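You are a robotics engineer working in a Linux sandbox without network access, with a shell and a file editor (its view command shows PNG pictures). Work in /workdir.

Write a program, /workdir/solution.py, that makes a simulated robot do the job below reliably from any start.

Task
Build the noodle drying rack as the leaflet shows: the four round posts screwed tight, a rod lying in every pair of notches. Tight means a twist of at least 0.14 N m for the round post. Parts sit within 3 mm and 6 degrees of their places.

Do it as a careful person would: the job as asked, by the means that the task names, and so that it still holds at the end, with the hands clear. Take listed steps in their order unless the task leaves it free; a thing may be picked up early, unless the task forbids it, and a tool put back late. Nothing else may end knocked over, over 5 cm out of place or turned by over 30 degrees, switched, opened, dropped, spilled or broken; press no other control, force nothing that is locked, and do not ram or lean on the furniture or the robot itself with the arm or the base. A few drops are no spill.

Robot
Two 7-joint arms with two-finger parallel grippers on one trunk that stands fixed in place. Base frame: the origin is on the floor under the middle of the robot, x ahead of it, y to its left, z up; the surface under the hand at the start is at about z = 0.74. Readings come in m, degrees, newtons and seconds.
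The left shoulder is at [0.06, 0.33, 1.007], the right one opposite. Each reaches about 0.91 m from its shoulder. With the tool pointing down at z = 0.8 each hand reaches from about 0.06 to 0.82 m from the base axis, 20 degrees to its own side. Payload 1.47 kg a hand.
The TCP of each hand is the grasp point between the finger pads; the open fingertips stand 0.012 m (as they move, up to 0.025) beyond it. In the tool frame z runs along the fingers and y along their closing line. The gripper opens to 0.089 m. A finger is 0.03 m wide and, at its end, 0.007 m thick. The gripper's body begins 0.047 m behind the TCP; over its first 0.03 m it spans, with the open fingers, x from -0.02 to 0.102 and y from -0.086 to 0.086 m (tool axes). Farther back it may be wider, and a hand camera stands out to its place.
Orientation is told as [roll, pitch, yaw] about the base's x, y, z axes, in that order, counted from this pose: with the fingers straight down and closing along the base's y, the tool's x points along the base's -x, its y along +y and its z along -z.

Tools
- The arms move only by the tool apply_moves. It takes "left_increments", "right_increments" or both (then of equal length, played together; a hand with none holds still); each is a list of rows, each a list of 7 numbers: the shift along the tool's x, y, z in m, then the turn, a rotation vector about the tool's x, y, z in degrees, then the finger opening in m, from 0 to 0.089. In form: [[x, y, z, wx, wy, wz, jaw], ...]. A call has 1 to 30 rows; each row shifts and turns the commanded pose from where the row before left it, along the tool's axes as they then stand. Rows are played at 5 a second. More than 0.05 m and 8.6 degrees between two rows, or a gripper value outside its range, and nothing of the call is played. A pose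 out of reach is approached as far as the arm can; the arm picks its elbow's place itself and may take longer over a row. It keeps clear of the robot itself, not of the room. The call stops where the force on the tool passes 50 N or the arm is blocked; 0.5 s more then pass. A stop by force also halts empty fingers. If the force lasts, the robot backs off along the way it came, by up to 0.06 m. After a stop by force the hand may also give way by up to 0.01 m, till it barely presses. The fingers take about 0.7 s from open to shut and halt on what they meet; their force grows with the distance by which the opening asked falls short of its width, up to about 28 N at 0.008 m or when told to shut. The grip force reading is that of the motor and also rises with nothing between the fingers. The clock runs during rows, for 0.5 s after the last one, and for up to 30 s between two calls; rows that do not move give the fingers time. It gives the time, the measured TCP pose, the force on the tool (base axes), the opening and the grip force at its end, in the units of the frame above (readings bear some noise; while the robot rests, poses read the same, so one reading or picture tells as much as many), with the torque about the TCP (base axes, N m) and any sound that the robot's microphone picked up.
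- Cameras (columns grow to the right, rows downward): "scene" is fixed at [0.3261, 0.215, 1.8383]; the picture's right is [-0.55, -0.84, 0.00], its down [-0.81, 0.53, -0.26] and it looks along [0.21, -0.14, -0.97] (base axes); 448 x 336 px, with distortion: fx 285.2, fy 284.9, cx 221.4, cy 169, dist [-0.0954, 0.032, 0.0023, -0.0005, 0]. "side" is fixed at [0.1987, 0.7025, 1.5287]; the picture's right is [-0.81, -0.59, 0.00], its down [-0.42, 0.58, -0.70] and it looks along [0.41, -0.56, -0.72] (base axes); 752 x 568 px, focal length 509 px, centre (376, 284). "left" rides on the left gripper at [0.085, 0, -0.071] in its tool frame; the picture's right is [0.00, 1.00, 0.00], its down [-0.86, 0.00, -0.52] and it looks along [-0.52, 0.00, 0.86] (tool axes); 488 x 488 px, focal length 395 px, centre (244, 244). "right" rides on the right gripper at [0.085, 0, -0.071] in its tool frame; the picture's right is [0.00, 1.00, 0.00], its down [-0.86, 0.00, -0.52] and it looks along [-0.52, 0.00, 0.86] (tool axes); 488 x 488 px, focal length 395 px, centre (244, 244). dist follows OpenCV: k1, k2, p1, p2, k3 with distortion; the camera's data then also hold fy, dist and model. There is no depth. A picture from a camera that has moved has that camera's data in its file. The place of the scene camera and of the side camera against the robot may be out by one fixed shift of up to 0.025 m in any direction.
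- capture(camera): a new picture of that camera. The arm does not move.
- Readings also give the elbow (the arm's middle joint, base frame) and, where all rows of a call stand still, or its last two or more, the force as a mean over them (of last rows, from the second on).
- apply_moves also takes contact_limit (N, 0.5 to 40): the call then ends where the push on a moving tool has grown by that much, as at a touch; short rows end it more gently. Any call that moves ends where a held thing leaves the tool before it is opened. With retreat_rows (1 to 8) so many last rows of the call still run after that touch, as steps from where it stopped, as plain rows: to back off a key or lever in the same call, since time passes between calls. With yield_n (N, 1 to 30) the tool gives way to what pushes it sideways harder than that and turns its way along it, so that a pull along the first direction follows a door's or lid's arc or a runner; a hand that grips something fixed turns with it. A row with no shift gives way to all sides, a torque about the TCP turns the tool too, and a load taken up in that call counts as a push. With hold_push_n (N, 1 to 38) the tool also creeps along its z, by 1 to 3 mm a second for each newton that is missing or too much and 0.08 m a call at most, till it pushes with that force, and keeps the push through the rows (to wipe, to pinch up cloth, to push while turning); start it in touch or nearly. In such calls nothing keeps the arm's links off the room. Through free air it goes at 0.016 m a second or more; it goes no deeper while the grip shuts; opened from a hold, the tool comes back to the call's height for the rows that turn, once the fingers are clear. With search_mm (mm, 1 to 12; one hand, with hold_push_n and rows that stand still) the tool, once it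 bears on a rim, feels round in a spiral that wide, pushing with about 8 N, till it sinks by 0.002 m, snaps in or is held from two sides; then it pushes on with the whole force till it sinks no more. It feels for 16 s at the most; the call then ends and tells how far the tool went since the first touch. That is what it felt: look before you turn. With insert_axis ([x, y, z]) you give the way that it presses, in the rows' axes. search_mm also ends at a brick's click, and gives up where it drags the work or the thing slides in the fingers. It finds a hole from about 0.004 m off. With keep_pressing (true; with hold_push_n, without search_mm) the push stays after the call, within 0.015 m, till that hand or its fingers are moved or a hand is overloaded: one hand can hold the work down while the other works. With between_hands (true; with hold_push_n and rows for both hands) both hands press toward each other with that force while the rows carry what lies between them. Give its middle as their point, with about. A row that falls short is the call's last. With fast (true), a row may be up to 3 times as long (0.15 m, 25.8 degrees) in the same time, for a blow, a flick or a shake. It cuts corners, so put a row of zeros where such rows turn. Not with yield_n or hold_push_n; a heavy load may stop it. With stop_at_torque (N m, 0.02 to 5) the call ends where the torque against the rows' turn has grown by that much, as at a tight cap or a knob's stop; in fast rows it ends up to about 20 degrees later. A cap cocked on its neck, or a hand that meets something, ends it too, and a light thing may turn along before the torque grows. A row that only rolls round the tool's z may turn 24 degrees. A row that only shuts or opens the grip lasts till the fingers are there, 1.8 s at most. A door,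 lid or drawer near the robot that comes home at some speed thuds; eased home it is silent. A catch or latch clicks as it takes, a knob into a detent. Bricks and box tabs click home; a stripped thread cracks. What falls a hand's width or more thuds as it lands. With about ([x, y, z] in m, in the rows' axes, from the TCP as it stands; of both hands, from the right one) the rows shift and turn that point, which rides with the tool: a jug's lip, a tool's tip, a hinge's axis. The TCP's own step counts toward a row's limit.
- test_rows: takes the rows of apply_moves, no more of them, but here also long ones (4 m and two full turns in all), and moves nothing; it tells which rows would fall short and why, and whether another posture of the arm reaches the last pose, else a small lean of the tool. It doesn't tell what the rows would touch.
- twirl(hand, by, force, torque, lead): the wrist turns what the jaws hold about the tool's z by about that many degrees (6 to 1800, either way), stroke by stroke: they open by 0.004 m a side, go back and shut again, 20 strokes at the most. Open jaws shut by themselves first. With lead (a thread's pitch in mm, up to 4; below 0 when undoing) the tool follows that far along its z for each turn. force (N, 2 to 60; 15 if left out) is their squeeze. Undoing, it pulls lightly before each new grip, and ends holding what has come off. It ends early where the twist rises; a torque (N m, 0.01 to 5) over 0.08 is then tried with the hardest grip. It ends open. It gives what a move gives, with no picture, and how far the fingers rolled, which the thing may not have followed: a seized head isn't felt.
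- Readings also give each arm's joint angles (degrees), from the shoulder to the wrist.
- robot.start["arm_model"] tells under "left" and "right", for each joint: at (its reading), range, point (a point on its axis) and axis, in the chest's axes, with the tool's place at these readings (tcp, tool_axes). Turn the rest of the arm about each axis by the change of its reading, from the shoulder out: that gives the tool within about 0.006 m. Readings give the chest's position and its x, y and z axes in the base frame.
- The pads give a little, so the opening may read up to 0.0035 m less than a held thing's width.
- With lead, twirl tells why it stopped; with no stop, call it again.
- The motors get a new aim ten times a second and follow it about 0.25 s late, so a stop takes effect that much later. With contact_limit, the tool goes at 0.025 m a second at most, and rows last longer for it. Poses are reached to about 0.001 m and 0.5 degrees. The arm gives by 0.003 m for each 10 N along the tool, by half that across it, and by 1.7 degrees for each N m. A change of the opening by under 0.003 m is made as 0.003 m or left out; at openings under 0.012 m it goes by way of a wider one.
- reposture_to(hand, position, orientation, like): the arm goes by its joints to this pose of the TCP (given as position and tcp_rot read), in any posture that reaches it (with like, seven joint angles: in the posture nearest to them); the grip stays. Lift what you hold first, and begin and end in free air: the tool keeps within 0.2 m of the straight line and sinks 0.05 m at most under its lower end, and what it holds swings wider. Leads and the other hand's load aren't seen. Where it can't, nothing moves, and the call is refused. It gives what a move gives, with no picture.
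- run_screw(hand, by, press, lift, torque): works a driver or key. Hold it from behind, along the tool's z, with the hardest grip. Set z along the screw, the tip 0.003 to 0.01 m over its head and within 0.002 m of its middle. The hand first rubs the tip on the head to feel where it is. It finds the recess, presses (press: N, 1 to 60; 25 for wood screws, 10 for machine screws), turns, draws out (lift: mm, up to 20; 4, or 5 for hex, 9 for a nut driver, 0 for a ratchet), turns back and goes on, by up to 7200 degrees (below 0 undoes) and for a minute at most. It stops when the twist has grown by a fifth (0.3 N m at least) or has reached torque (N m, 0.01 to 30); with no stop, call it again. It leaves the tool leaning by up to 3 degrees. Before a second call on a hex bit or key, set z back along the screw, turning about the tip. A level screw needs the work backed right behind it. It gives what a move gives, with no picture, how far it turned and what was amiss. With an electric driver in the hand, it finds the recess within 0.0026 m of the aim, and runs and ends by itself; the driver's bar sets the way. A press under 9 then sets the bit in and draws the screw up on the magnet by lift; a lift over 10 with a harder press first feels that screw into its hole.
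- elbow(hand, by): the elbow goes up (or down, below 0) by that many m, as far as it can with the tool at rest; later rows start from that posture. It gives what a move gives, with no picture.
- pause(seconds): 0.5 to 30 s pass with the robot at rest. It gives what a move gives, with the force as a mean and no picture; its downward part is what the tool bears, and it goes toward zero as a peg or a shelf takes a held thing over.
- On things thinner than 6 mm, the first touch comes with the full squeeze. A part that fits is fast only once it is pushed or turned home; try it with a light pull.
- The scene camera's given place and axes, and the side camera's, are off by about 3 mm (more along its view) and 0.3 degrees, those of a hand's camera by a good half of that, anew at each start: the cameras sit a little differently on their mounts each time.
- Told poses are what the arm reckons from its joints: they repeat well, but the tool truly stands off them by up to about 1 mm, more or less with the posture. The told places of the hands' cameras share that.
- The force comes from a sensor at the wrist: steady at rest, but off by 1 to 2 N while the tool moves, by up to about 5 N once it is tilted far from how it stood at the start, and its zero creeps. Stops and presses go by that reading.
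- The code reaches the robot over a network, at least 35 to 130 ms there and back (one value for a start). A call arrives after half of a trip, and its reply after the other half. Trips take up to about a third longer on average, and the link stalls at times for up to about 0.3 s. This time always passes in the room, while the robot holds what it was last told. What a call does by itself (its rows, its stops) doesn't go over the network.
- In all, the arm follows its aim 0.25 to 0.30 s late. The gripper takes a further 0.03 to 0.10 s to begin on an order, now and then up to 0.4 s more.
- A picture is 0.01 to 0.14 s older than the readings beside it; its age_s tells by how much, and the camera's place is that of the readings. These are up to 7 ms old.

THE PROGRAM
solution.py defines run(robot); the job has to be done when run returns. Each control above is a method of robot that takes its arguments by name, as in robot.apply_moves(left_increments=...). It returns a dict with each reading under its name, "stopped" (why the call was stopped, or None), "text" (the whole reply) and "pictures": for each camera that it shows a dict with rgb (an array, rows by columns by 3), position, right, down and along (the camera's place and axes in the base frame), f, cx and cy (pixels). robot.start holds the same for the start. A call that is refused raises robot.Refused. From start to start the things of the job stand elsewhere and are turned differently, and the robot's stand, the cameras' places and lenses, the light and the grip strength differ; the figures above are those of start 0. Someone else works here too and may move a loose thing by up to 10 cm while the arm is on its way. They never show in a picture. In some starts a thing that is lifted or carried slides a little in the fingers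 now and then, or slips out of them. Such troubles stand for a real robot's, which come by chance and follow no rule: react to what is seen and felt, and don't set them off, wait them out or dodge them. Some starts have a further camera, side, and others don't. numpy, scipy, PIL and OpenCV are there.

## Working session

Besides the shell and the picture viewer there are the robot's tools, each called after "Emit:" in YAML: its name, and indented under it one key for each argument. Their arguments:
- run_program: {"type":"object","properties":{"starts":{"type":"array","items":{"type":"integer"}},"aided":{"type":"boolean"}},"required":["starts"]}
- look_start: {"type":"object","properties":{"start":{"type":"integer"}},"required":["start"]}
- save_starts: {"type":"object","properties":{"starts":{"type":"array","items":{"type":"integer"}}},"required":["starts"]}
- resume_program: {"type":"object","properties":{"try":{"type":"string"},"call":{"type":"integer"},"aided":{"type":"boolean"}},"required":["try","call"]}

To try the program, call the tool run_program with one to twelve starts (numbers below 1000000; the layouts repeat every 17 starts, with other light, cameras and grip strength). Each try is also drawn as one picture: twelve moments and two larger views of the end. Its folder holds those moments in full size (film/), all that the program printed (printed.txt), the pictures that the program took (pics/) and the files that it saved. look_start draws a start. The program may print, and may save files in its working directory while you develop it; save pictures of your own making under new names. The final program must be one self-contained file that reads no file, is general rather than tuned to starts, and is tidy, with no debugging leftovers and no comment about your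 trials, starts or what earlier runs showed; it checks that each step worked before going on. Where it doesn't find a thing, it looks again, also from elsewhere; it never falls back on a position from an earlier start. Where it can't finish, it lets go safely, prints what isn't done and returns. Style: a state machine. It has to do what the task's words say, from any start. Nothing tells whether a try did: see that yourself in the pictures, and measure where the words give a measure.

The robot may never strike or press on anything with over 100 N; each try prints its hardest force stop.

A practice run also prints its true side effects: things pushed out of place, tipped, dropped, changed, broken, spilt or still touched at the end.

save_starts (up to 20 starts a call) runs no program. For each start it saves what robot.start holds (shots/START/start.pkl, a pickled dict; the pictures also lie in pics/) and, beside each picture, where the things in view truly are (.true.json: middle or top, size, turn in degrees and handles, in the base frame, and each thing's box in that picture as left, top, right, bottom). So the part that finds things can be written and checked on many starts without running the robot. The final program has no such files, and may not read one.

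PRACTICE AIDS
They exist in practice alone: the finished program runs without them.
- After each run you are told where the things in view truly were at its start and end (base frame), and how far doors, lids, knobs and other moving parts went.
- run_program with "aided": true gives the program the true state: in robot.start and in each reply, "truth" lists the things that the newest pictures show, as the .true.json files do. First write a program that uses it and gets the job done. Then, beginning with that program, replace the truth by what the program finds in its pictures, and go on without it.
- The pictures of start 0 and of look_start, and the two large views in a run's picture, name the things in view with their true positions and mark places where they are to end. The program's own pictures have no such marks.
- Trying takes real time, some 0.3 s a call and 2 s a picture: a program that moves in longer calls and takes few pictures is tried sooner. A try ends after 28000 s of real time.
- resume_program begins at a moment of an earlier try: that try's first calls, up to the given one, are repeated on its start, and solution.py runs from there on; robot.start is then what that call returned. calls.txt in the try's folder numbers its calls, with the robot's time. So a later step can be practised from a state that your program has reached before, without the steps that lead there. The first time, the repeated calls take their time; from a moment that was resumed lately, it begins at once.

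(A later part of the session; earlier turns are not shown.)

```bash
cd /workdir; grep "PRINT" runs/039_start149/log.txt | cut -c1-170 | head -50; grep -n "passed\|50 N\|force" runs/039_start149/log.txt | grep -v "has grown" | cut -c1-260 | head
```

```text
  80   174.3 PRINT BLIND step 2, square post at [0.125, 0.085, 0.0] on the base
  91   195.1 PRINT BLIND step 2, square post at [0.125, 0.085, 0.0] on the base
 106   221.9 PRINT BLIND step 2, square post at [-0.125, -0.085, 0.0] on the base
 117   241.0 PRINT BLIND step 2, square post at [-0.125, -0.085, 0.0] on the base
 209   420.0 PRINT BLIND step 4, rod at [0.0, -0.051, 0.117] on the base
 219   438.4 PRINT BLIND step 4, rod at [0.0, -0.051, 0.117] on the base
 285   559.5 PRINT BLIND step 4, rod at [0.0, 0.051, 0.117] on the base
 347   656.0 PRINT step 4, rod at [0.0, -0.017, 0.117] on the base: not seated
 384   722.4 PRINT BLIND step 4, rod at [0.0, 0.051, 0.117] on the base
 396   744.8 PRINT stopped while trying to lay it on a bare spot instead: stopped in row 15 (left hand): the force on the tool passed its limit at 72 N (the readings are 
 410   767.6 PRINT a rod is not where it was seen
 476   881.4 PRINT BLIND step 4, rod at [0.0, 0.051, 0.117] on the base
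 487   900.5 PRINT BLIND step 4, rod at [0.0, 0.051, 0.117] on the base
 513   950.0 PRINT BLIND step 5, round post at [0.125, -0.085, 0.111] on the base
 524   969.3 PRINT BLIND step 5, round post at [0.125, -0.085, 0.111] on the base
 538   990.5 PRINT step 5, round post at [0.125, -0.085, 0.111] on the base: not seen there
 538   990.5 PRINT step 4, rod at [0.0, 0.051, 0.117] on the base: not seated
 538   990.5 PRINT step 4, rod at [0.0, 0.017, 0.117] on the base: not seated
 538   990.5 PRINT step 4, rod at [0.0, -0.051, 0.117] on the base: not seated
 589  1081.4 PRINT BLIND step 4, rod at [0.0, -0.051, 0.117] on the base
 599  1098.8 PRINT BLIND step 4, rod at [0.0, -0.051, 0.117] on the base
 637  1158.4 PRINT BLIND step 4, rod at [0.0, 0.051, 0.117] on the base
 647  1175.6 PRINT BLIND step 4, rod at [0.0, 0.051, 0.117] on the base
 675  1225.8 PRINT BLIND step 5, round post at [0.125, -0.085, 0.111] on the base
 686  1245.8 PRINT BLIND step 5, round post at [0.125, -0.085, 0.111] on the base
 700  1267.9 PRINT step 5, round post at [0.125, -0.085, 0.111] on the base: not seen there
 700  1267.9 PRINT step 4, rod at [0.0, 0.051, 0.117] on the base: not seated
 700  1267.9 PRINT step 4, rod at [0.0, 0.017, 0.117] on the base: not seated
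 700  1267.9 PRINT step 4, rod at [0.0, -0.051, 0.117] on the base: not seated
 735  1321.8 PRINT stopped while trying to look over the table and find the parts: row 3 steps farther than a row can; nothing moved
 789  1432.2 PRINT BLIND step 4, rod at [0.0, -0.051, 0.117] on the base
 799  1449.9 PRINT BLIND step 4, rod at [0.0, -0.051, 0.117] on the base
 837  1509.8 PRINT BLIND step 4, rod at [0.0, 0.051, 0.117] on the base
 847  1527.6 PRINT BLIND step 4, rod at [0.0, 0.051, 0.117] on the base
 956  1690.0 PRINT BLIND step 5, round post at [0.125, -0.085, 0.111] on the base
 966  1708.0 PRINT BLIND step 5, round post at [0.125, -0.085, 0.111] on the base
 967  1712.3 PRINT step 5, round post at [0.125, -0.085, 0.111] on the base: it does not go in
 970  1715.1 PRINT BLIND step 5, round post at [0.125, -0.085, 0.111] on the base
 980  1731.6 PRINT BLIND step 5, round post at [0.125, -0.085, 0.111] on the base
 981  1735.2 PRINT step 5, round post at [0.125, -0.085, 0.111] on the base: it does not go in
 984  1739.1 PRINT BLIND step 5, round post at [0.125, -0.085, 0.111] on the base
 995  1760.2 PRINT BLIND step 5, round post at [0.125, -0.085, 0.111] on the base
 996  1764.3 PRINT step 5, round post at [0.125, -0.085, 0.111] on the base: it does not go in
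 999  1767.9 PRINT BLIND step 5, round post at [0.125, -0.085, 0.111] on the base
1009  1786.0 PRINT BLIND step 5, round post at [0.125, -0.085, 0.111] on the base
1010  1789.9 PRINT step 5, round post at [0.125, -0.085, 0.111] on the base: it does not go in
1032  1828.8 PRINT BLIND step 5, round post at [0.125, -0.085, 0.111] on the base
1043  1846.8 PRINT BLIND step 5, round post at [0.125, -0.085, 0.111] on the base
1044  1850.5 PRINT step 5, round post at [0.125, -0.085, 0.111] on the base: it does not go in
1047  1853.4 PRINT BLIND step 5, round post at [0.125, -0.085, 0.111] on the base
128:  64   148.2     l 13 p [0.6004, 0.1941, 0.8574] [0.0, 21.7, 179.9] F [-0.8, 1.4, 1.5] T [0.0, -0.01, 0.0] w 0.022 j [-22  37  45] {'contact_limit': 8.0} stopped in row 13 (left hand): the force on the tool changed by as much as was asked; the  
192:  93   202.3     r 13 p [0.4362, 0.1981, 0.8589] [-0.4, -1.0, -90.7] F [-0.3, -0.1, 0.7] T [-0.05, -0.01, -0.01] w 0.022 j [ 40  22 -26] {'contact_limit': 8.0} stopped in row 13 (right hand): the force on the tool changed by as much as was asked; the 
253: 119   248.5     r 13 p [0.6032, -0.0554, 0.8583] [-0.2, -0.3, 179.4] F [-0.5, 0.4, 0.5] T [-0.01, 0.06, -0.01] w 0.022 j [26  1 27] {'contact_limit': 8.0} stopped in row 13 (right hand): the force on the tool changed by as much as was asked; the 
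281: 134   274.7     r 13 p [0.4357, -0.0525, 0.8726] [-0.4, -0.5, 179.3] F [0.2, 0.3, 0.7] T [-0.03, -0.01, 0.0] w 0.022 j [25 12 38] {'contact_limit': 8.0} stopped in row 8 (right hand): the force on the tool changed by as much as was asked; the  
338: 162   334.9     l 20 p [0.5215, 0.1951, 0.8871] [-0.4, -0.2, 179.3] F [-0.3, -0.1, 0.2] T [-0.03, 0.08, 0.03] w 0.022 j [-53  76  38] {'contact_limit': 8.0} stopped in row 20 (left hand): the force on the tool changed by as much as was asked; the  
381: 180   374.1     r 20 p [0.5178, -0.0544, 0.8878] [-0.2, 0.2, 179.4] F [0.3, -0.4, 0.7] T [0.01, 0.08, 0.01] w 0.022 j [ 2 32 40] {'contact_limit': 8.0} stopped in row 20 (right hand): the force on the tool changed by as much as was asked; the 
467: 222   449.5     l 11 p [0.5709, 0.0697, 0.8971] [0.0, 0.0, 88.9] F [-0.6, 0.2, 0.6] T [-0.07, 0.0, 0.0] w 0.011 j [ 28  -1 -64] {'contact_limit': 8.0} stopped in row 11 (left hand): the force on the tool changed by as much as was asked; the  
500: 243   488.0     l 11 p [0.5363, 0.0715, 0.8994] [-0.3, 0.6, 89.1] F [0.0, -0.2, 0.2] T [-0.02, 0.0, -0.02] w 0.011 j [ 35  -7 -65] {'contact_limit': 8.0} stopped in row 11 (left hand): the force on the tool changed by as much as was asked; the  
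534: 265   528.6     l 11 p [0.5024, 0.0714, 0.8974] [0.1, 0.1, 88.9] F [0.1, -0.1, 0.5] T [0.11, 0.02, 0.01] w 0.0118 j [ 15  16 -58] {'contact_limit': 8.0} stopped in row 11 (left hand): the force on the tool changed by as much as was asked; the  
600: 298   587.4     l 9 p [0.4959, 0.4004, 0.7757] [-0.2, -0.1, 179.4] F [-0.1, 0.1, 0.2] T [-0.01, -0.05, -0.01] w 0.0118 j [ 18 -26 -19] {'contact_limit': 3.0} stopped in row 9 (left hand): the force on the tool changed by as much as was asked; the c 
```

```bash
cd /workdir; n=$(grep "BLIND step 7" runs/039_start3052/log.txt | head -1 | awk '{print $1}'); dev/lg 039_start3052 $((n-2)) $((n+22)) 150
```

```text
1022 1949.1 l 17 p [0.5982 0.3668 1.1008] [0.1 7.8 175.5] F [0.8 0.5 0.3] T [-0.1 0.14 -0.04] w 0.0117 j [-4 0 -9] 
1023 1953.1 l 17 p [0.6375 0.0448 1.1008] [-0.2 6.3 169.7] F [1.0 0.7 0.6] T [-0.11 0.16 -0.03] w 0.0117 j [22 11 19] 
1024 1953.1 fit base 19 views 1 score 0.55 853 at [ 0.6265 -0.0033 0.994 ] d [-0.5 0.2 0.6] [0. 0. 0.1]
1024 1953.1 PRINT BLIND step 7 rod at [0.0 0.017 0.228]
1025 1957.5 l 17 p [0.4907 -0.069 1.2126] [0.1 28.0 159.1] F [1.1 0.5 0.6] T [-0.06 0.22 -0.09] w 0.0117 j [32 16 29] 
1027 1959.8 l 7 p [0.4898 0.0562 1.2134] [0.1 27.5 164.5] F [1.0 0.3 0.8] T [-0.03 0.21 -0.06] w 0.0117 j [26 9 21] 
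1029 1962.0 l 7 p [0.6171 0.0539 1.2137] [-0.2 28.3 167.2] F [0.7 0.3 0.8] T [-0.05 0.16 -0.05] w 0.0117 j [23 7 18] 
1031 1964.9 l 7 p [0.6108 -0.0661 1.2137] [0.0 28.0 162.6] F [1.3 0.2 0.6] T [-0.03 0.23 -0.06] w 0.0117 j [34 9 23] 
1032 1964.9 fit base 1 views 4 score 0.24 1063 at [0.65 0.062 0.766] d [ 0.4 -0.6 0. ] [ 0. 0. -0.]
1032 1964.9 fit base 1 views 4 score 0.21 826 at [ 0.662 -0.082 0.766] d [-7.1 -1.7 0. ] [ 0. 0. -1.1]
1032 1964.9 fit base 1 views 4 score 0.24 837 at [ 0.652 -0.08 0.766] d [-3.1 -2.8 0. ] [ 0. 0. -0.3]
1032 1964.9 fit base 1 views 4 score 0.25 839 at [ 0.642 -0.08 0.766] d [ 2. -2.7 0. ] [0. 0. 1.3]
1032 1964.9 fit base 1 views 4 score 0.25 873 at [ 0.616 -0.082 0.766] d [-1.3 -0.6 0. ] [ 0. 0. -0.1]
1032 1964.9 fit base 1 views 4 score 0.19 958 at [0.62 0.056 0.766] d [-0.9 1.2 0. ] [0. 0. 0.4]
1032 1964.9 fit base 1 views 4 score 0.21 1079 at [0.676 0.062 0.766] d [2.7 1.3 0. ] [0. 0. 1.]
1032 1964.9 fit base 1 views 4 score 0.22 787 at [ 0.694 -0.084 0.766] d [-1. 1.2 0. ] [ 0. 0. -0.1]
1032 1964.9 fit base 1 views 4 score 0.21 1079 at [0.69 0.062 0.766] d [0.8 1.6 0. ] [ 0. 0. -0.4]
1032 1964.9 fit base 1 views 4 score 0.42 802 at [ 0.64 -0.022 0.766] d [ 1.3 -0.7 0. ] [0. 0. 0.3]
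1032 1964.9 fit base 1 views 4 score 0.21 1175 at [0.706 0.062 0.766] d [2.5 1.9 0. ] [0. 0. 1.3]
1032 1964.9 fit base 1 views 4 score 0.24 773 at [ 0.622 -0.04 0.766] d [-2.2 -0.9 0. ] [0. 0. 0.1]
1032 1964.9 fit base 1 views 4 score 0.27 761 at [ 0.646 -0.044 0.766] d [ 2.1 -1.4 0. ] [ 0. 0. -0.5]
1032 1964.9 fit base 1 views 4 score 0.42 770 at [ 0.604 -0.018 0.766] d [1.5 1.7 0. ] [ 0. 0. -1.2]
1032 1964.9 fit base 1 views 4 score 0.19 1140 at [0.732 0.062 0.766] d [1.9 2.2 0. ] [ 0. 0. -1.5]
1032 1964.9 fit base 1 views 4 score 0.24 752 at [ 0.602 -0.036 0.766] d [ 2.1 -0.1 0. ] [ 0. 0. -1.]
1032 1964.9 fit base 1 views 4 score 0.39 792 at [ 0.6236 -0.0195 0.766 ] d [-0.8 0.1 0. ] [-0. 0. 0.]
1032 1964.9 fit base 1 views 4 score 0.42 802 at [ 0.6413 -0.0227 0.766 ] d [-0. 0. 0.] [0. 0. 0.]
1032 1964.9 fit base 19 views 4 score 0.28 5413 at [ 0.6413 -0.0227 0.753 ] d [ 4.1 -0.6 0.6] [0. 0. 0.]
1032 1964.9 SET_ASIDE left step 7 rod at [0.0 0.017 0.228]
1032 1964.9 PUT_DOWN left step 7 rod at [0.0 0.017 0.228]
1033 1973.4 l 23 p [0.5975 0.3858 1.2121] [0.4 7.7 175.4] F [0.7 0.1 0.7] T [-0.03 0.13 -0.03] w 0.0117 j [ -3 -6 -12] 
1034 1978.4 l 22 p [0.5981 0.3859 0.813] [0.0 7.9 175.3] F [0.6 0.4 0.6] T [-0.07 0.12 -0.02] w 0.0117 j [ -2 -4 -15] 
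1035 1980.6 l 8 p [0.5974 0.3863 0.7839] [0.0 7.9 175.9] F [0.8 0.5 0.6] T [-0.1 0.14 -0.03] w 0.0117 j [ -3 -4 -15] cl4.0 
1036 1983.0 l 9 p [0.5976 0.3863 0.778] [0.0 7.9 175.8] F [1.2 0.2 1.3] T [-0.05 0.21 -0.03] w 0.0117 j [ -3 -3 -15] cl3.0 TOUCH 9
1037 1984.4 l 3 p [0.5976 0.3863 0.778] [0.0 7.9 175.8] F [1.2 0.2 1.1] T [-0.05 0.19 -0.02] w 0.0203 j [ -3 -3 -15] 
1038 1985.8 l 4 p [0.5929 0.3868 0.8081] [0.0 7.9 175.9] F [1.0 0.2 0.8] T [-0.05 0.16 -0.04] w 0.0203 j [ -3 -4 -15] 
1039 1987.2 l 4 p [0.5933 0.3868 0.8525] [-0.1 7.9 175.9] F [0.5 0.4 0.7] T [-0.07 0.1 -0.03] w 0.0203 j [ -2 -4 -14] 
1040 1989.4 l 8 p [0.5515 0.3058 1.0875] [-0.1 28.2 178.5] F [1.5 0.5 1.0] T [-0.08 0.27 -0.05] w 0.0889 j [2 1 2] 
1042 1991.1 l 5 p [0.5535 0.4586 1.0861] [0.5 27.8 -172.9] F [1.6 0.2 1.3] T [-0.06 0.3 -0.02] w 0.0889 j [ -4 -11 -10] 
1043 1991.1 fit rod 1 views 2 score 0.75 476 at [0.6243 0.3838 0.7654] d [ 0.6 0.2 -0.4] [ 0. -0.1 -0.3]
1043 1991.1 fit rod 1 views 2 score 0.75 476 at [0.6249 0.384 0.7651] d [ 0. -0. -0.] [0. 0. 0.]
1043 1991.1 CHOOSE left step 7 rod at [0.0 0.017 0.228]
1044 1991.1 APPROACH left step 7 rod at [0.0 0.017 0.228]
1044 1991.1 plan left [0.6249 0.384 0.7651] cost 5.0 lean [ 7.9781 -0.5915] [ 5.9237 -1.1853] grip [ 0.0497 -0. 0.0193] CARRY
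1045 1995.0 l 14 p [0.5709 -0.0108 1.2127] [-0.1 28.2 163.7] F [1.2 -0.3 1.2] T [0.03 0.22 -0.04] w 0.0889 j [18 23 25] 
1046 1996.2 reposture left [0.5708 -0.0108 1.213] [0.0 28.0 163.8] [37.7 10.1 -0.7 74.2 -10.1 69.6 22.2] 
```

```bash
cd /workdir; dev/lg 039_start149 283 296 150 | awk '!/fit base 1 views/ || $7>0.38'; echo ...; dev/lg 039_start149 336 398 150 | awk '!/fit base 1 views/ || $9>0.38' | grep -v "fit rod\|fit rail\|fit squ\|fit rou"
```

```text
 283 555.5 l 18 p [0.4758 0.2847 1.0149] [0.1 -0.2 152.2] F [0.3 0.5 -0.5] T [-0.07 0.05 -0.01] w 0.0118 j [ 1 5 -22] 
 284 559.5 l 17 p [0.4283 0.0127 0.991] [0.0 -0.2 89.1] F [0.2 0.0 0.0] T [0.0 0.02 0.0] w 0.0118 j [ 20 22 -49] 
 285 559.5 fit base 10 views 1 score 0.59 620 at [0.4684 0.0727 0.883 ] d [ 0.1 -0.3 -0. ] [ 0. 0. -0.1]
 285 559.5 PRINT BLIND step 4 rod at [0.0 0.051 0.117]
 286 564.5 l 21 p [0.3859 0.0237 1.1026] [0.0 27.9 159.3] F [-0.2 0.7 1.1] T [-0.07 0.06 -0.01] w 0.0118 j [14 28 19] 
 287 565.7 reposture left [0.3861 0.0237 1.1029] [0.0 28.0 159.2] [38.3 -25.6 8.4 128.7 -10.5 51.6 30.6] 
 289 567.9 l 7 p [0.3835 0.146 1.1033] [0.0 27.8 165.9] F [-0.6 0.7 1.0] T [-0.08 0.0 -0.02] w 0.0118 j [34 0 24] 
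 291 570.1 l 7 p [0.5117 0.1448 1.1038] [0.2 28.0 169.5] F [-0.5 1.0 0.9] T [-0.12 0.03 -0.03] w 0.0118 j [32 -6 20] 
 293 572.2 l 7 p [0.5122 0.0195 1.1029] [0.0 28.1 163.5] F [-0.4 0.4 1.4] T [-0.02 0.05 0.0] w 0.0118 j [36 2 27] 
 294 572.2 fit base 1 views 4 score 0.37 1036 at [0.518 0.056 0.766] d [-0.1 -0.1 0. ] [ 0. 0. -0.7]
 294 572.2 fit base 1 views 4 score 0.36 964 at [0.518 0.09 0.766] d [ 0.2 -0.8 0. ] [ 0. 0. -0.7]
 294 572.2 fit base 1 views 4 score 0.30 1009 at [0.472 0.058 0.766] d [ 3.7 -1.8 0. ] [0. 0. 1.1]
 294 572.2 fit base 1 views 4 score 0.38 1010 at [0.518 0.072 0.766] d [ 0. -0.5 0. ] [ 0. 0. -0.7]
 294 572.2 fit base 1 views 4 score 0.37 957 at [0.46 0.056 0.766] d [-0.4 0.4 0. ] [ 0. 0. -0.8]
 294 572.2 fit base 1 views 4 score 0.35 983 at [0.414 0.058 0.766] d [-2. -1.1 0. ] [0. 0. 0.8]
 294 572.2 fit base 1 views 4 score 0.37 957 at [0.426 0.058 0.766] d [ 0.6 -0.9 0. ] [0. 0. 0.1]
 294 572.2 fit base 1 views 4 score 0.35 921 at [0.52 0.128 0.766] d [-1.3 1.9 0. ] [ 0. 0. -0.7]
 294 572.2 fit base 1 views 4 score 0.39 943 at [0.46 0.082 0.766] d [-0.2 -9.7 0. ] [ 0. 0. -0.8]
 294 572.2 fit base 1 views 4 score 0.36 982 at [0.414 0.082 0.766] d [-1.8 -9.3 0. ] [ 0. 0. -0.6]
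 294 572.2 fit base 1 views 4 score 0.32 986 at [0.472 0.082 0.766] d [ 3.9 -9.9 0. ] [0. 0. 1.]
 294 572.2 fit base 1 views 4 score 0.34 936 at [0.46 0.094 0.766] d [0.1 0.9 0. ] [ 0. 0. -0.8]
 294 572.2 fit base 1 views 4 score 0.31 950 at [0.644 0.056 0.766] d [ 4.1 -1.4 0. ] [0. 0. 0.8]
 294 572.2 fit base 1 views 4 score 0.39 816 at [0.46 0.128 0.766] d [0.6 2.5 0. ] [ 0. 0. -0.8]
 294 572.2 fit base 1 views 4 score 0.35 925 at [0.426 0.082 0.766] d [ 2.3 -9.4 0. ] [0. 0. 0.7]
 294 572.2 fit base 1 views 4 score 0.35 978 at [0.424 0.042 0.766] d [2.1 5.4 0. ] [0. 0. 0.4]
 294 572.2 fit base 1 views 4 score 0.38 1010 at [0.5186 0.0719 0.766 ] d [-0.6 -0.4 0. ] [0. 0. 0.2]
 294 572.2 fit base 1 views 4 score 0.39 816 at [0.4606 0.1305 0.766 ] d [0. 0. 0.] [ 0. 0. -0.]
 294 572.2 fit base 10 views 4 score 0.17 4325 at [0.4606 0.1306 0.753 ] d [ 0.3 -0.9 1.4] [0. 0. 0.3]
 294 572.2 SET_ASIDE left step 4 rod at [0.0 0.051 0.117]
 294 572.2 PUT_DOWN left step 4 rod at [0.0 0.051 0.117]
 295 578.5 l 18 p [0.4978 0.3627 1.1039] [0.4 2.7 177.4] F [0.1 0.0 -0.3] T [0.0 0.01 0.01] w 0.0118 j [ 19 -21 -4] 
 296 582.7 l 18 p [0.4952 0.4003 0.8111] [-0.2 -0.3 179.4] F [0.2 0.1 0.0] T [-0.01 0.03 0.0] w 0.0118 j [ 20 -28 -16] 
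...
 336 639.8 reposture right [0.4235 -0.0384 1.0886] [-0.1 28.1 -161.3] [35.6 -22.0 6.3 128.4 -11.2 47.9 28.8] 
 338 642.4 r 6 p [0.6317 -0.0351 1.0881] [-0.2 28.3 -167.0] F [0.1 0.1 -0.1] T [-0.02 0.0 -0.02] w 0.0885 j [29 1 21] 
 339 642.4 fit base 10 views 12 score 0.15 6357 at [0.4606 0.1306 0.753 ] d [ 3.7 6.3 -0.7] [0. 0. 0.1]
 339 642.4 fit base 1 views 6 score 0.41 873 at [0.414 0.062 0.766] d [-0.9 6.4 0. ] [ 0. 0. -1.1]
 339 642.4 fit base 1 views 6 score 0.41 873 at [0.416 0.076 0.766] d [-2.9 -7.6 0. ] [ 0. 0. -1.2]
 339 642.4 fit base 1 views 6 score 0.56 1270 at [0.52 0.07 0.766] d [-1.9 0.8 0. ] [ 0. 0. -0.8]
 339 642.4 fit base 1 views 6 score 0.39 812 at [0.514 0.608 0.766] d [-1.3 0.5 0. ] [ 0. 0. -0.5]
 339 642.4 fit base 1 views 6 score 0.44 909 at [0.514 0.64 0.766] d [-0.7 2.5 0. ] [ 0. 0. -0.7]
 339 642.4 fit base 1 views 12 score 0.53 2319 at [0.5181 0.0708 0.766 ] d [0.3 0.2 0. ] [0. 0. 0.1]
 340 649.8 r 8 p [0.3868 -0.0089 1.1039] [0.2 28.0 -158.5] F [0.2 0.2 -0.1] T [-0.04 0.01 -0.01] w 0.0885 j [39 9 32] 
 342 652.0 r 4 p [0.3854 0.1164 1.1042] [-0.1 27.8 -153.9] F [0.0 -0.1 0.1] T [0.0 0.0 0.0] w 0.0885 j [40 18 40] 
 344 653.7 r 4 p [0.5139 0.1201 1.1037] [-0.2 27.9 -158.4] F [0.4 -0.1 -0.1] T [0.01 0.02 0.01] w 0.0885 j [36 14 35] 
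 346 656.0 r 4 p [0.5121 -0.0042 1.1023] [-0.2 27.8 -162.8] F [0.1 0.2 0.0] T [-0.03 0.0 -0.02] w 0.0885 j [29 10 27] 
 347 656.0 fit base 10 views 4 score 0.64 5826 at [0.5184 0.071 0.753 ] d [0.7 0.4 0.2] [ 0. 0. -0.2]
 347 656.0 fit base 5 views 4 score 0.74 1367 at [0.5191 0.0714 0.753 ] d [-0.2 -0.1 0.2] [0. 0. 0.]
 347 656.0 PRINT step 4 rod at [0.0 -0.017 0.117]: not seated
 347 656.0 found rod [0.5371 0.0838 0.8857] axis [ 0.0172 0.9995 -0.026 ] x [0.0004 0.026 0.9997] 0.63
 347 656.0 SHIFT_BASE right step 4 rod at [0.0 0.051 0.117]
 347 656.0 CHOOSE right step 4 rod at [0.0 0.051 0.117]
 348 656.0 APPROACH right step 4 rod at [0.0 -0.017 0.117]
 348 656.0 plan right [0.5371 0.0838 0.8857] cost 0.6 lean [ 0. -0.] [0.0218 1.4882] grip [0. 0. 0.014] CARRY
 349 662.5 r 3 p [0.4501 0.0562 1.1028] [0.3 28.3 -158.5] F [0.4 -0.1 -0.3] T [0.0 0.02 0.01] w 0.0885 j [33 16 34] 
 350 662.5 fit base 9 views 1 score 0.70 1648 at [0.5189 0.0713 0.753 ] d [-0.2 0.5 0.2] [0. 0. 0.]
 351 663.5 r 1 p [0.4782 0.0691 1.1136] [-0.1 27.8 -159.0] F [0.1 -0.2 0.5] T [0.01 0.02 0.0] w 0.0885 j [32 16 33] 
 353 667.7 r 13 p [0.5376 0.083 0.9692] [0.0 0.0 -91.0] F [0.0 0.2 0.1] T [-0.04 -0.01 -0.01] w 0.0213 j [ 27 21 -42] 
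 354 667.7 GRASP right step 4 rod at [0.0 -0.017 0.117]
 355 672.2 r 19 p [0.5366 0.0837 0.8993] [0.0 -0.1 -91.0] F [0.1 0.0 0.3] T [-0.01 0.01 0.0] w 0.0213 j [ 27 20 -41] cl4.0 
 357 673.4 r 1 p [0.5367 0.0837 0.8993] [0.0 -0.1 -91.0] F [0.5 0.0 0.2] T [-0.02 0.04 0.04] w 0.0118 j [ 27 20 -41] 
 358 674.5 r 3 p [0.5363 0.0841 0.9344] [0.0 0.0 -91.0] F [0.1 0.1 -0.3] T [-0.02 0.01 0.0] w 0.0118 j [ 27 20 -41] 
 358 674.5 CARRY right step 4 rod at [0.0 -0.017 0.117]
 359 676.5 r 7 p [0.56 0.1151 1.0005] [-0.1 1.1 -91.0] F [0.3 -0.1 -0.5] T [0.0 0.03 0.0] w 0.011 j [ 33 20 -42] 
 360 676.5 fit base 9 views 1 score 0.72 522 at [0.5366 0.0715 0.883 ] d [-0.2 -0.1 0.1] [0. 0. 0.]
 360 676.5 SEAT right step 4 rod at [0.0 -0.017 0.117]
 361 683.1 r 29 p [0.5375 0.0707 0.9115] [-0.1 1.5 -91.0] F [-0.2 0.0 0.1] T [-0.01 -0.04 0.0] w 0.011 j [ 24 21 -43] cl8.0 
 362 685.9 r 11 p [0.5375 0.0713 0.8966] [0.1 1.3 -91.0] F [-2.0 -1.5 7.5] T [-0.24 0.04 -0.03] w 0.011 j [ 24 20 -42] cl8.0 
 363 687.7 r 3 p [0.5374 0.0711 0.8966] [0.1 1.3 -91.0] F [0.2 -0.2 0.3] T [0.02 0.02 0.0] w 0.0213 j [ 24 20 -42] 
 364 689.1 r 4 p [0.5369 0.0709 0.9159] [0.0 1.8 -91.0] F [0.2 0.1 0.4] T [-0.02 0.01 -0.01] w 0.0213 j [ 24 21 -43] 
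 365 689.9 r 1 p [0.5371 0.0709 0.9213] [0.1 1.4 -91.0] F [0.2 0.4 -0.1] T [-0.06 0.01 -0.01] w 0.0213 j [ 24 21 -43] 
 366 691.2 r 4 p [0.5366 0.0705 0.9655] [0.1 1.3 -91.0] F [-0.1 0.3 -0.1] T [-0.07 -0.03 0.0] w 0.0213 j [ 25 21 -43] 
 366 691.2 CHECK right step 4 rod at [0.0 -0.017 0.117]
 367 691.2 CHOOSE right step 4 rod at [0.0 -0.017 0.117]
 368 695.7 r 17 p [0.3611 -0.4715 1.1103] [-5.3 14.1 159.5] F [0.0 -0.2 0.1] T [0.0 0.0 -0.01] w 0.0889 j [-14 -11 -3] 
 369 695.7 APPROACH left step 4 rod at [0.0 0.051 0.117]
 369 695.7 plan left [0.4967 0.4635 0.7615] cost 4.1 lean [0. 0.] [-0.0015 -0.0497] grip [0. 0. 0.014] CARRY
 370 698.8 l 12 p [0.4489 0.083 1.1037] [-0.2 27.8 164.7] F [-0.5 1.0 1.6] T [-0.1 0.03 -0.03] w 0.0889 j [-9 37 6] 
 371 700.3 reposture left [0.449 0.0832 1.1041] [-0.2 27.8 164.7] [29.1 -23.3 6.1 127.0 -9.0 50.4 24.2] 
 372 700.3 fit base 10 views 1 score 0.71 1908 at [0.5186 0.0718 0.753 ] d [-0.1 -0.1 -0.1] [ 0. 0. -0.1]
 373 703.5 l 12 p [0.4352 0.4573 0.9884] [0.1 27.8 -171.1] F [-0.8 0.7 0.9] T [-0.12 -0.04 -0.04] w 0.0889 j [ 6 -27 3] 
 374 704.8 reposture left [0.4353 0.4574 0.9884] [0.0 27.8 -171.1] [-16.5 -33.7 -4.0 154.2 5.8 32.2 -15.7] 
 376 706.7 l 5 p [0.4961 0.4631 0.8452] [0.2 -0.2 179.2] F [0.3 0.1 -0.3] T [-0.02 0.04 0.0] w 0.0209 j [-15 -2 -18] 
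 377 706.7 GRASP left step 4 rod at [0.0 0.051 0.117]
 378 711.3 l 19 p [0.4972 0.4646 0.7768] [0.2 -0.1 179.3] F [-0.2 0.1 0.5] T [-0.01 -0.03 0.0] w 0.0209 j [-15 -2 -19] cl4.0 
 380 712.4 l 1 p [0.4971 0.4646 0.7767] [0.2 0.0 179.3] F [-0.1 0.2 0.5] T [-0.03 0.0 0.01] w 0.0118 j [-15 -2 -19] 
 381 713.6 l 3 p [0.4968 0.4642 0.8113] [0.2 -0.1 179.3] F [0.0 0.3 -0.5] T [-0.04 0.01 -0.01] w 0.0118 j [-15 -2 -19] 
 381 713.6 CARRY left step 4 rod at [0.0 0.051 0.117]
 382 718.1 l 19 p [0.4755 0.3261 1.0156] [0.1 0.1 152.0] F [0.0 0.3 -0.2] T [-0.04 0.0 0.0] w 0.0118 j [ -5 5 -28] 
 383 722.4 l 19 p [0.428 0.013 0.9901] [0.4 0.0 89.0] F [0.3 0.1 -0.5] T [-0.02 0.05 0.01] w 0.011 j [ 17 24 -50] 
 384 722.4 fit base 10 views 1 score 0.68 596 at [0.4685 0.0724 0.883 ] d [0.5 0. 0.4] [ 0. 0. -0.1]
 384 722.4 PRINT BLIND step 4 rod at [0.0 0.051 0.117]
 385 727.5 l 21 p [0.385 0.0224 1.1036] [-0.3 28.1 159.1] F [-0.3 0.8 1.3] T [-0.07 0.06 -0.03] w 0.011 j [10 31 17] 
 386 728.8 reposture left [0.3852 0.0226 1.1034] [-0.4 28.2 159.1] [38.9 -25.5 8.2 128.6 -11.2 51.8 31.3] 
 388 731.0 l 7 p [0.3836 0.1455 1.1035] [0.2 28.0 165.8] F [-0.6 0.9 1.3] T [-0.09 0.02 -0.04] w 0.011 j [34 0 24] 
 390 733.1 l 7 p [0.512 0.144 1.1033] [0.1 27.8 169.3] F [-0.7 1.1 1.1] T [-0.13 0.01 -0.05] w 0.011 j [31 -5 20] 
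 392 735.2 l 7 p [0.5126 0.0193 1.1035] [-0.1 27.8 163.4] F [-0.5 1.1 1.3] T [-0.11 0.02 -0.04] w 0.011 j [35 3 27] 
 393 735.2 fit base 1 views 4 score 0.39 921 at [0.692 0.064 0.766] d [ 3.3 -1.1 0. ] [0. 0. 0.4]
 393 735.2 fit base 10 views 4 score 0.23 2459 at [0.6953 0.0621 0.753 ] d [ 0. -1.1 -0. ] [ 0. 0. -0.1]
 393 735.2 SET_ASIDE left step 4 rod at [0.0 0.051 0.117]
 394 735.2 PUT_DOWN left step 4 rod at [0.0 0.051 0.117]
 395 741.2 l 16 p [0.4551 0.0805 1.0845] [0.4 0.4 -120.9] F [0.0 0.5 0.0] T [-0.08 0.0 0.0] w 0.011 j [29 3 92] 
 396 744.8 l 15 p [0.4598 0.0755 0.8478] [4.5 0.3 -121.2] F [-3.0 0.3 4.6] T [-0.06 -0.22 -0.04] w 0.0118 j [33 0 92] TOUCH 15
 396 744.8 PRINT stopped while trying to lay it on a bare spot instead: TOUCH 15
 396 744.8 RECOVER left step 4 rod at [0.0 0.051 0.117]
 397 745.8 l 2 p [0.4599 0.0756 0.8477] [4.5 0.3 -121.2] F [-3.2 1.3 5.1] T [-0.1 -0.24 -0.03] w 0.0118 j [33 0 92] ['stops so far: 1 the hardest at 7
 398 746.9 l 3 p [0.4604 0.0759 0.8758] [4.0 0.2 -121.1] F [-0.2 0.1 0.0] T [-0.01 -0.03 0.0] w 0.0118 j [33 0 92] ['stops so far: 1 the hardest at 72
 398 746.9 SET_ASIDE left step 4 rod at [0.0 0.051 0.117]
```

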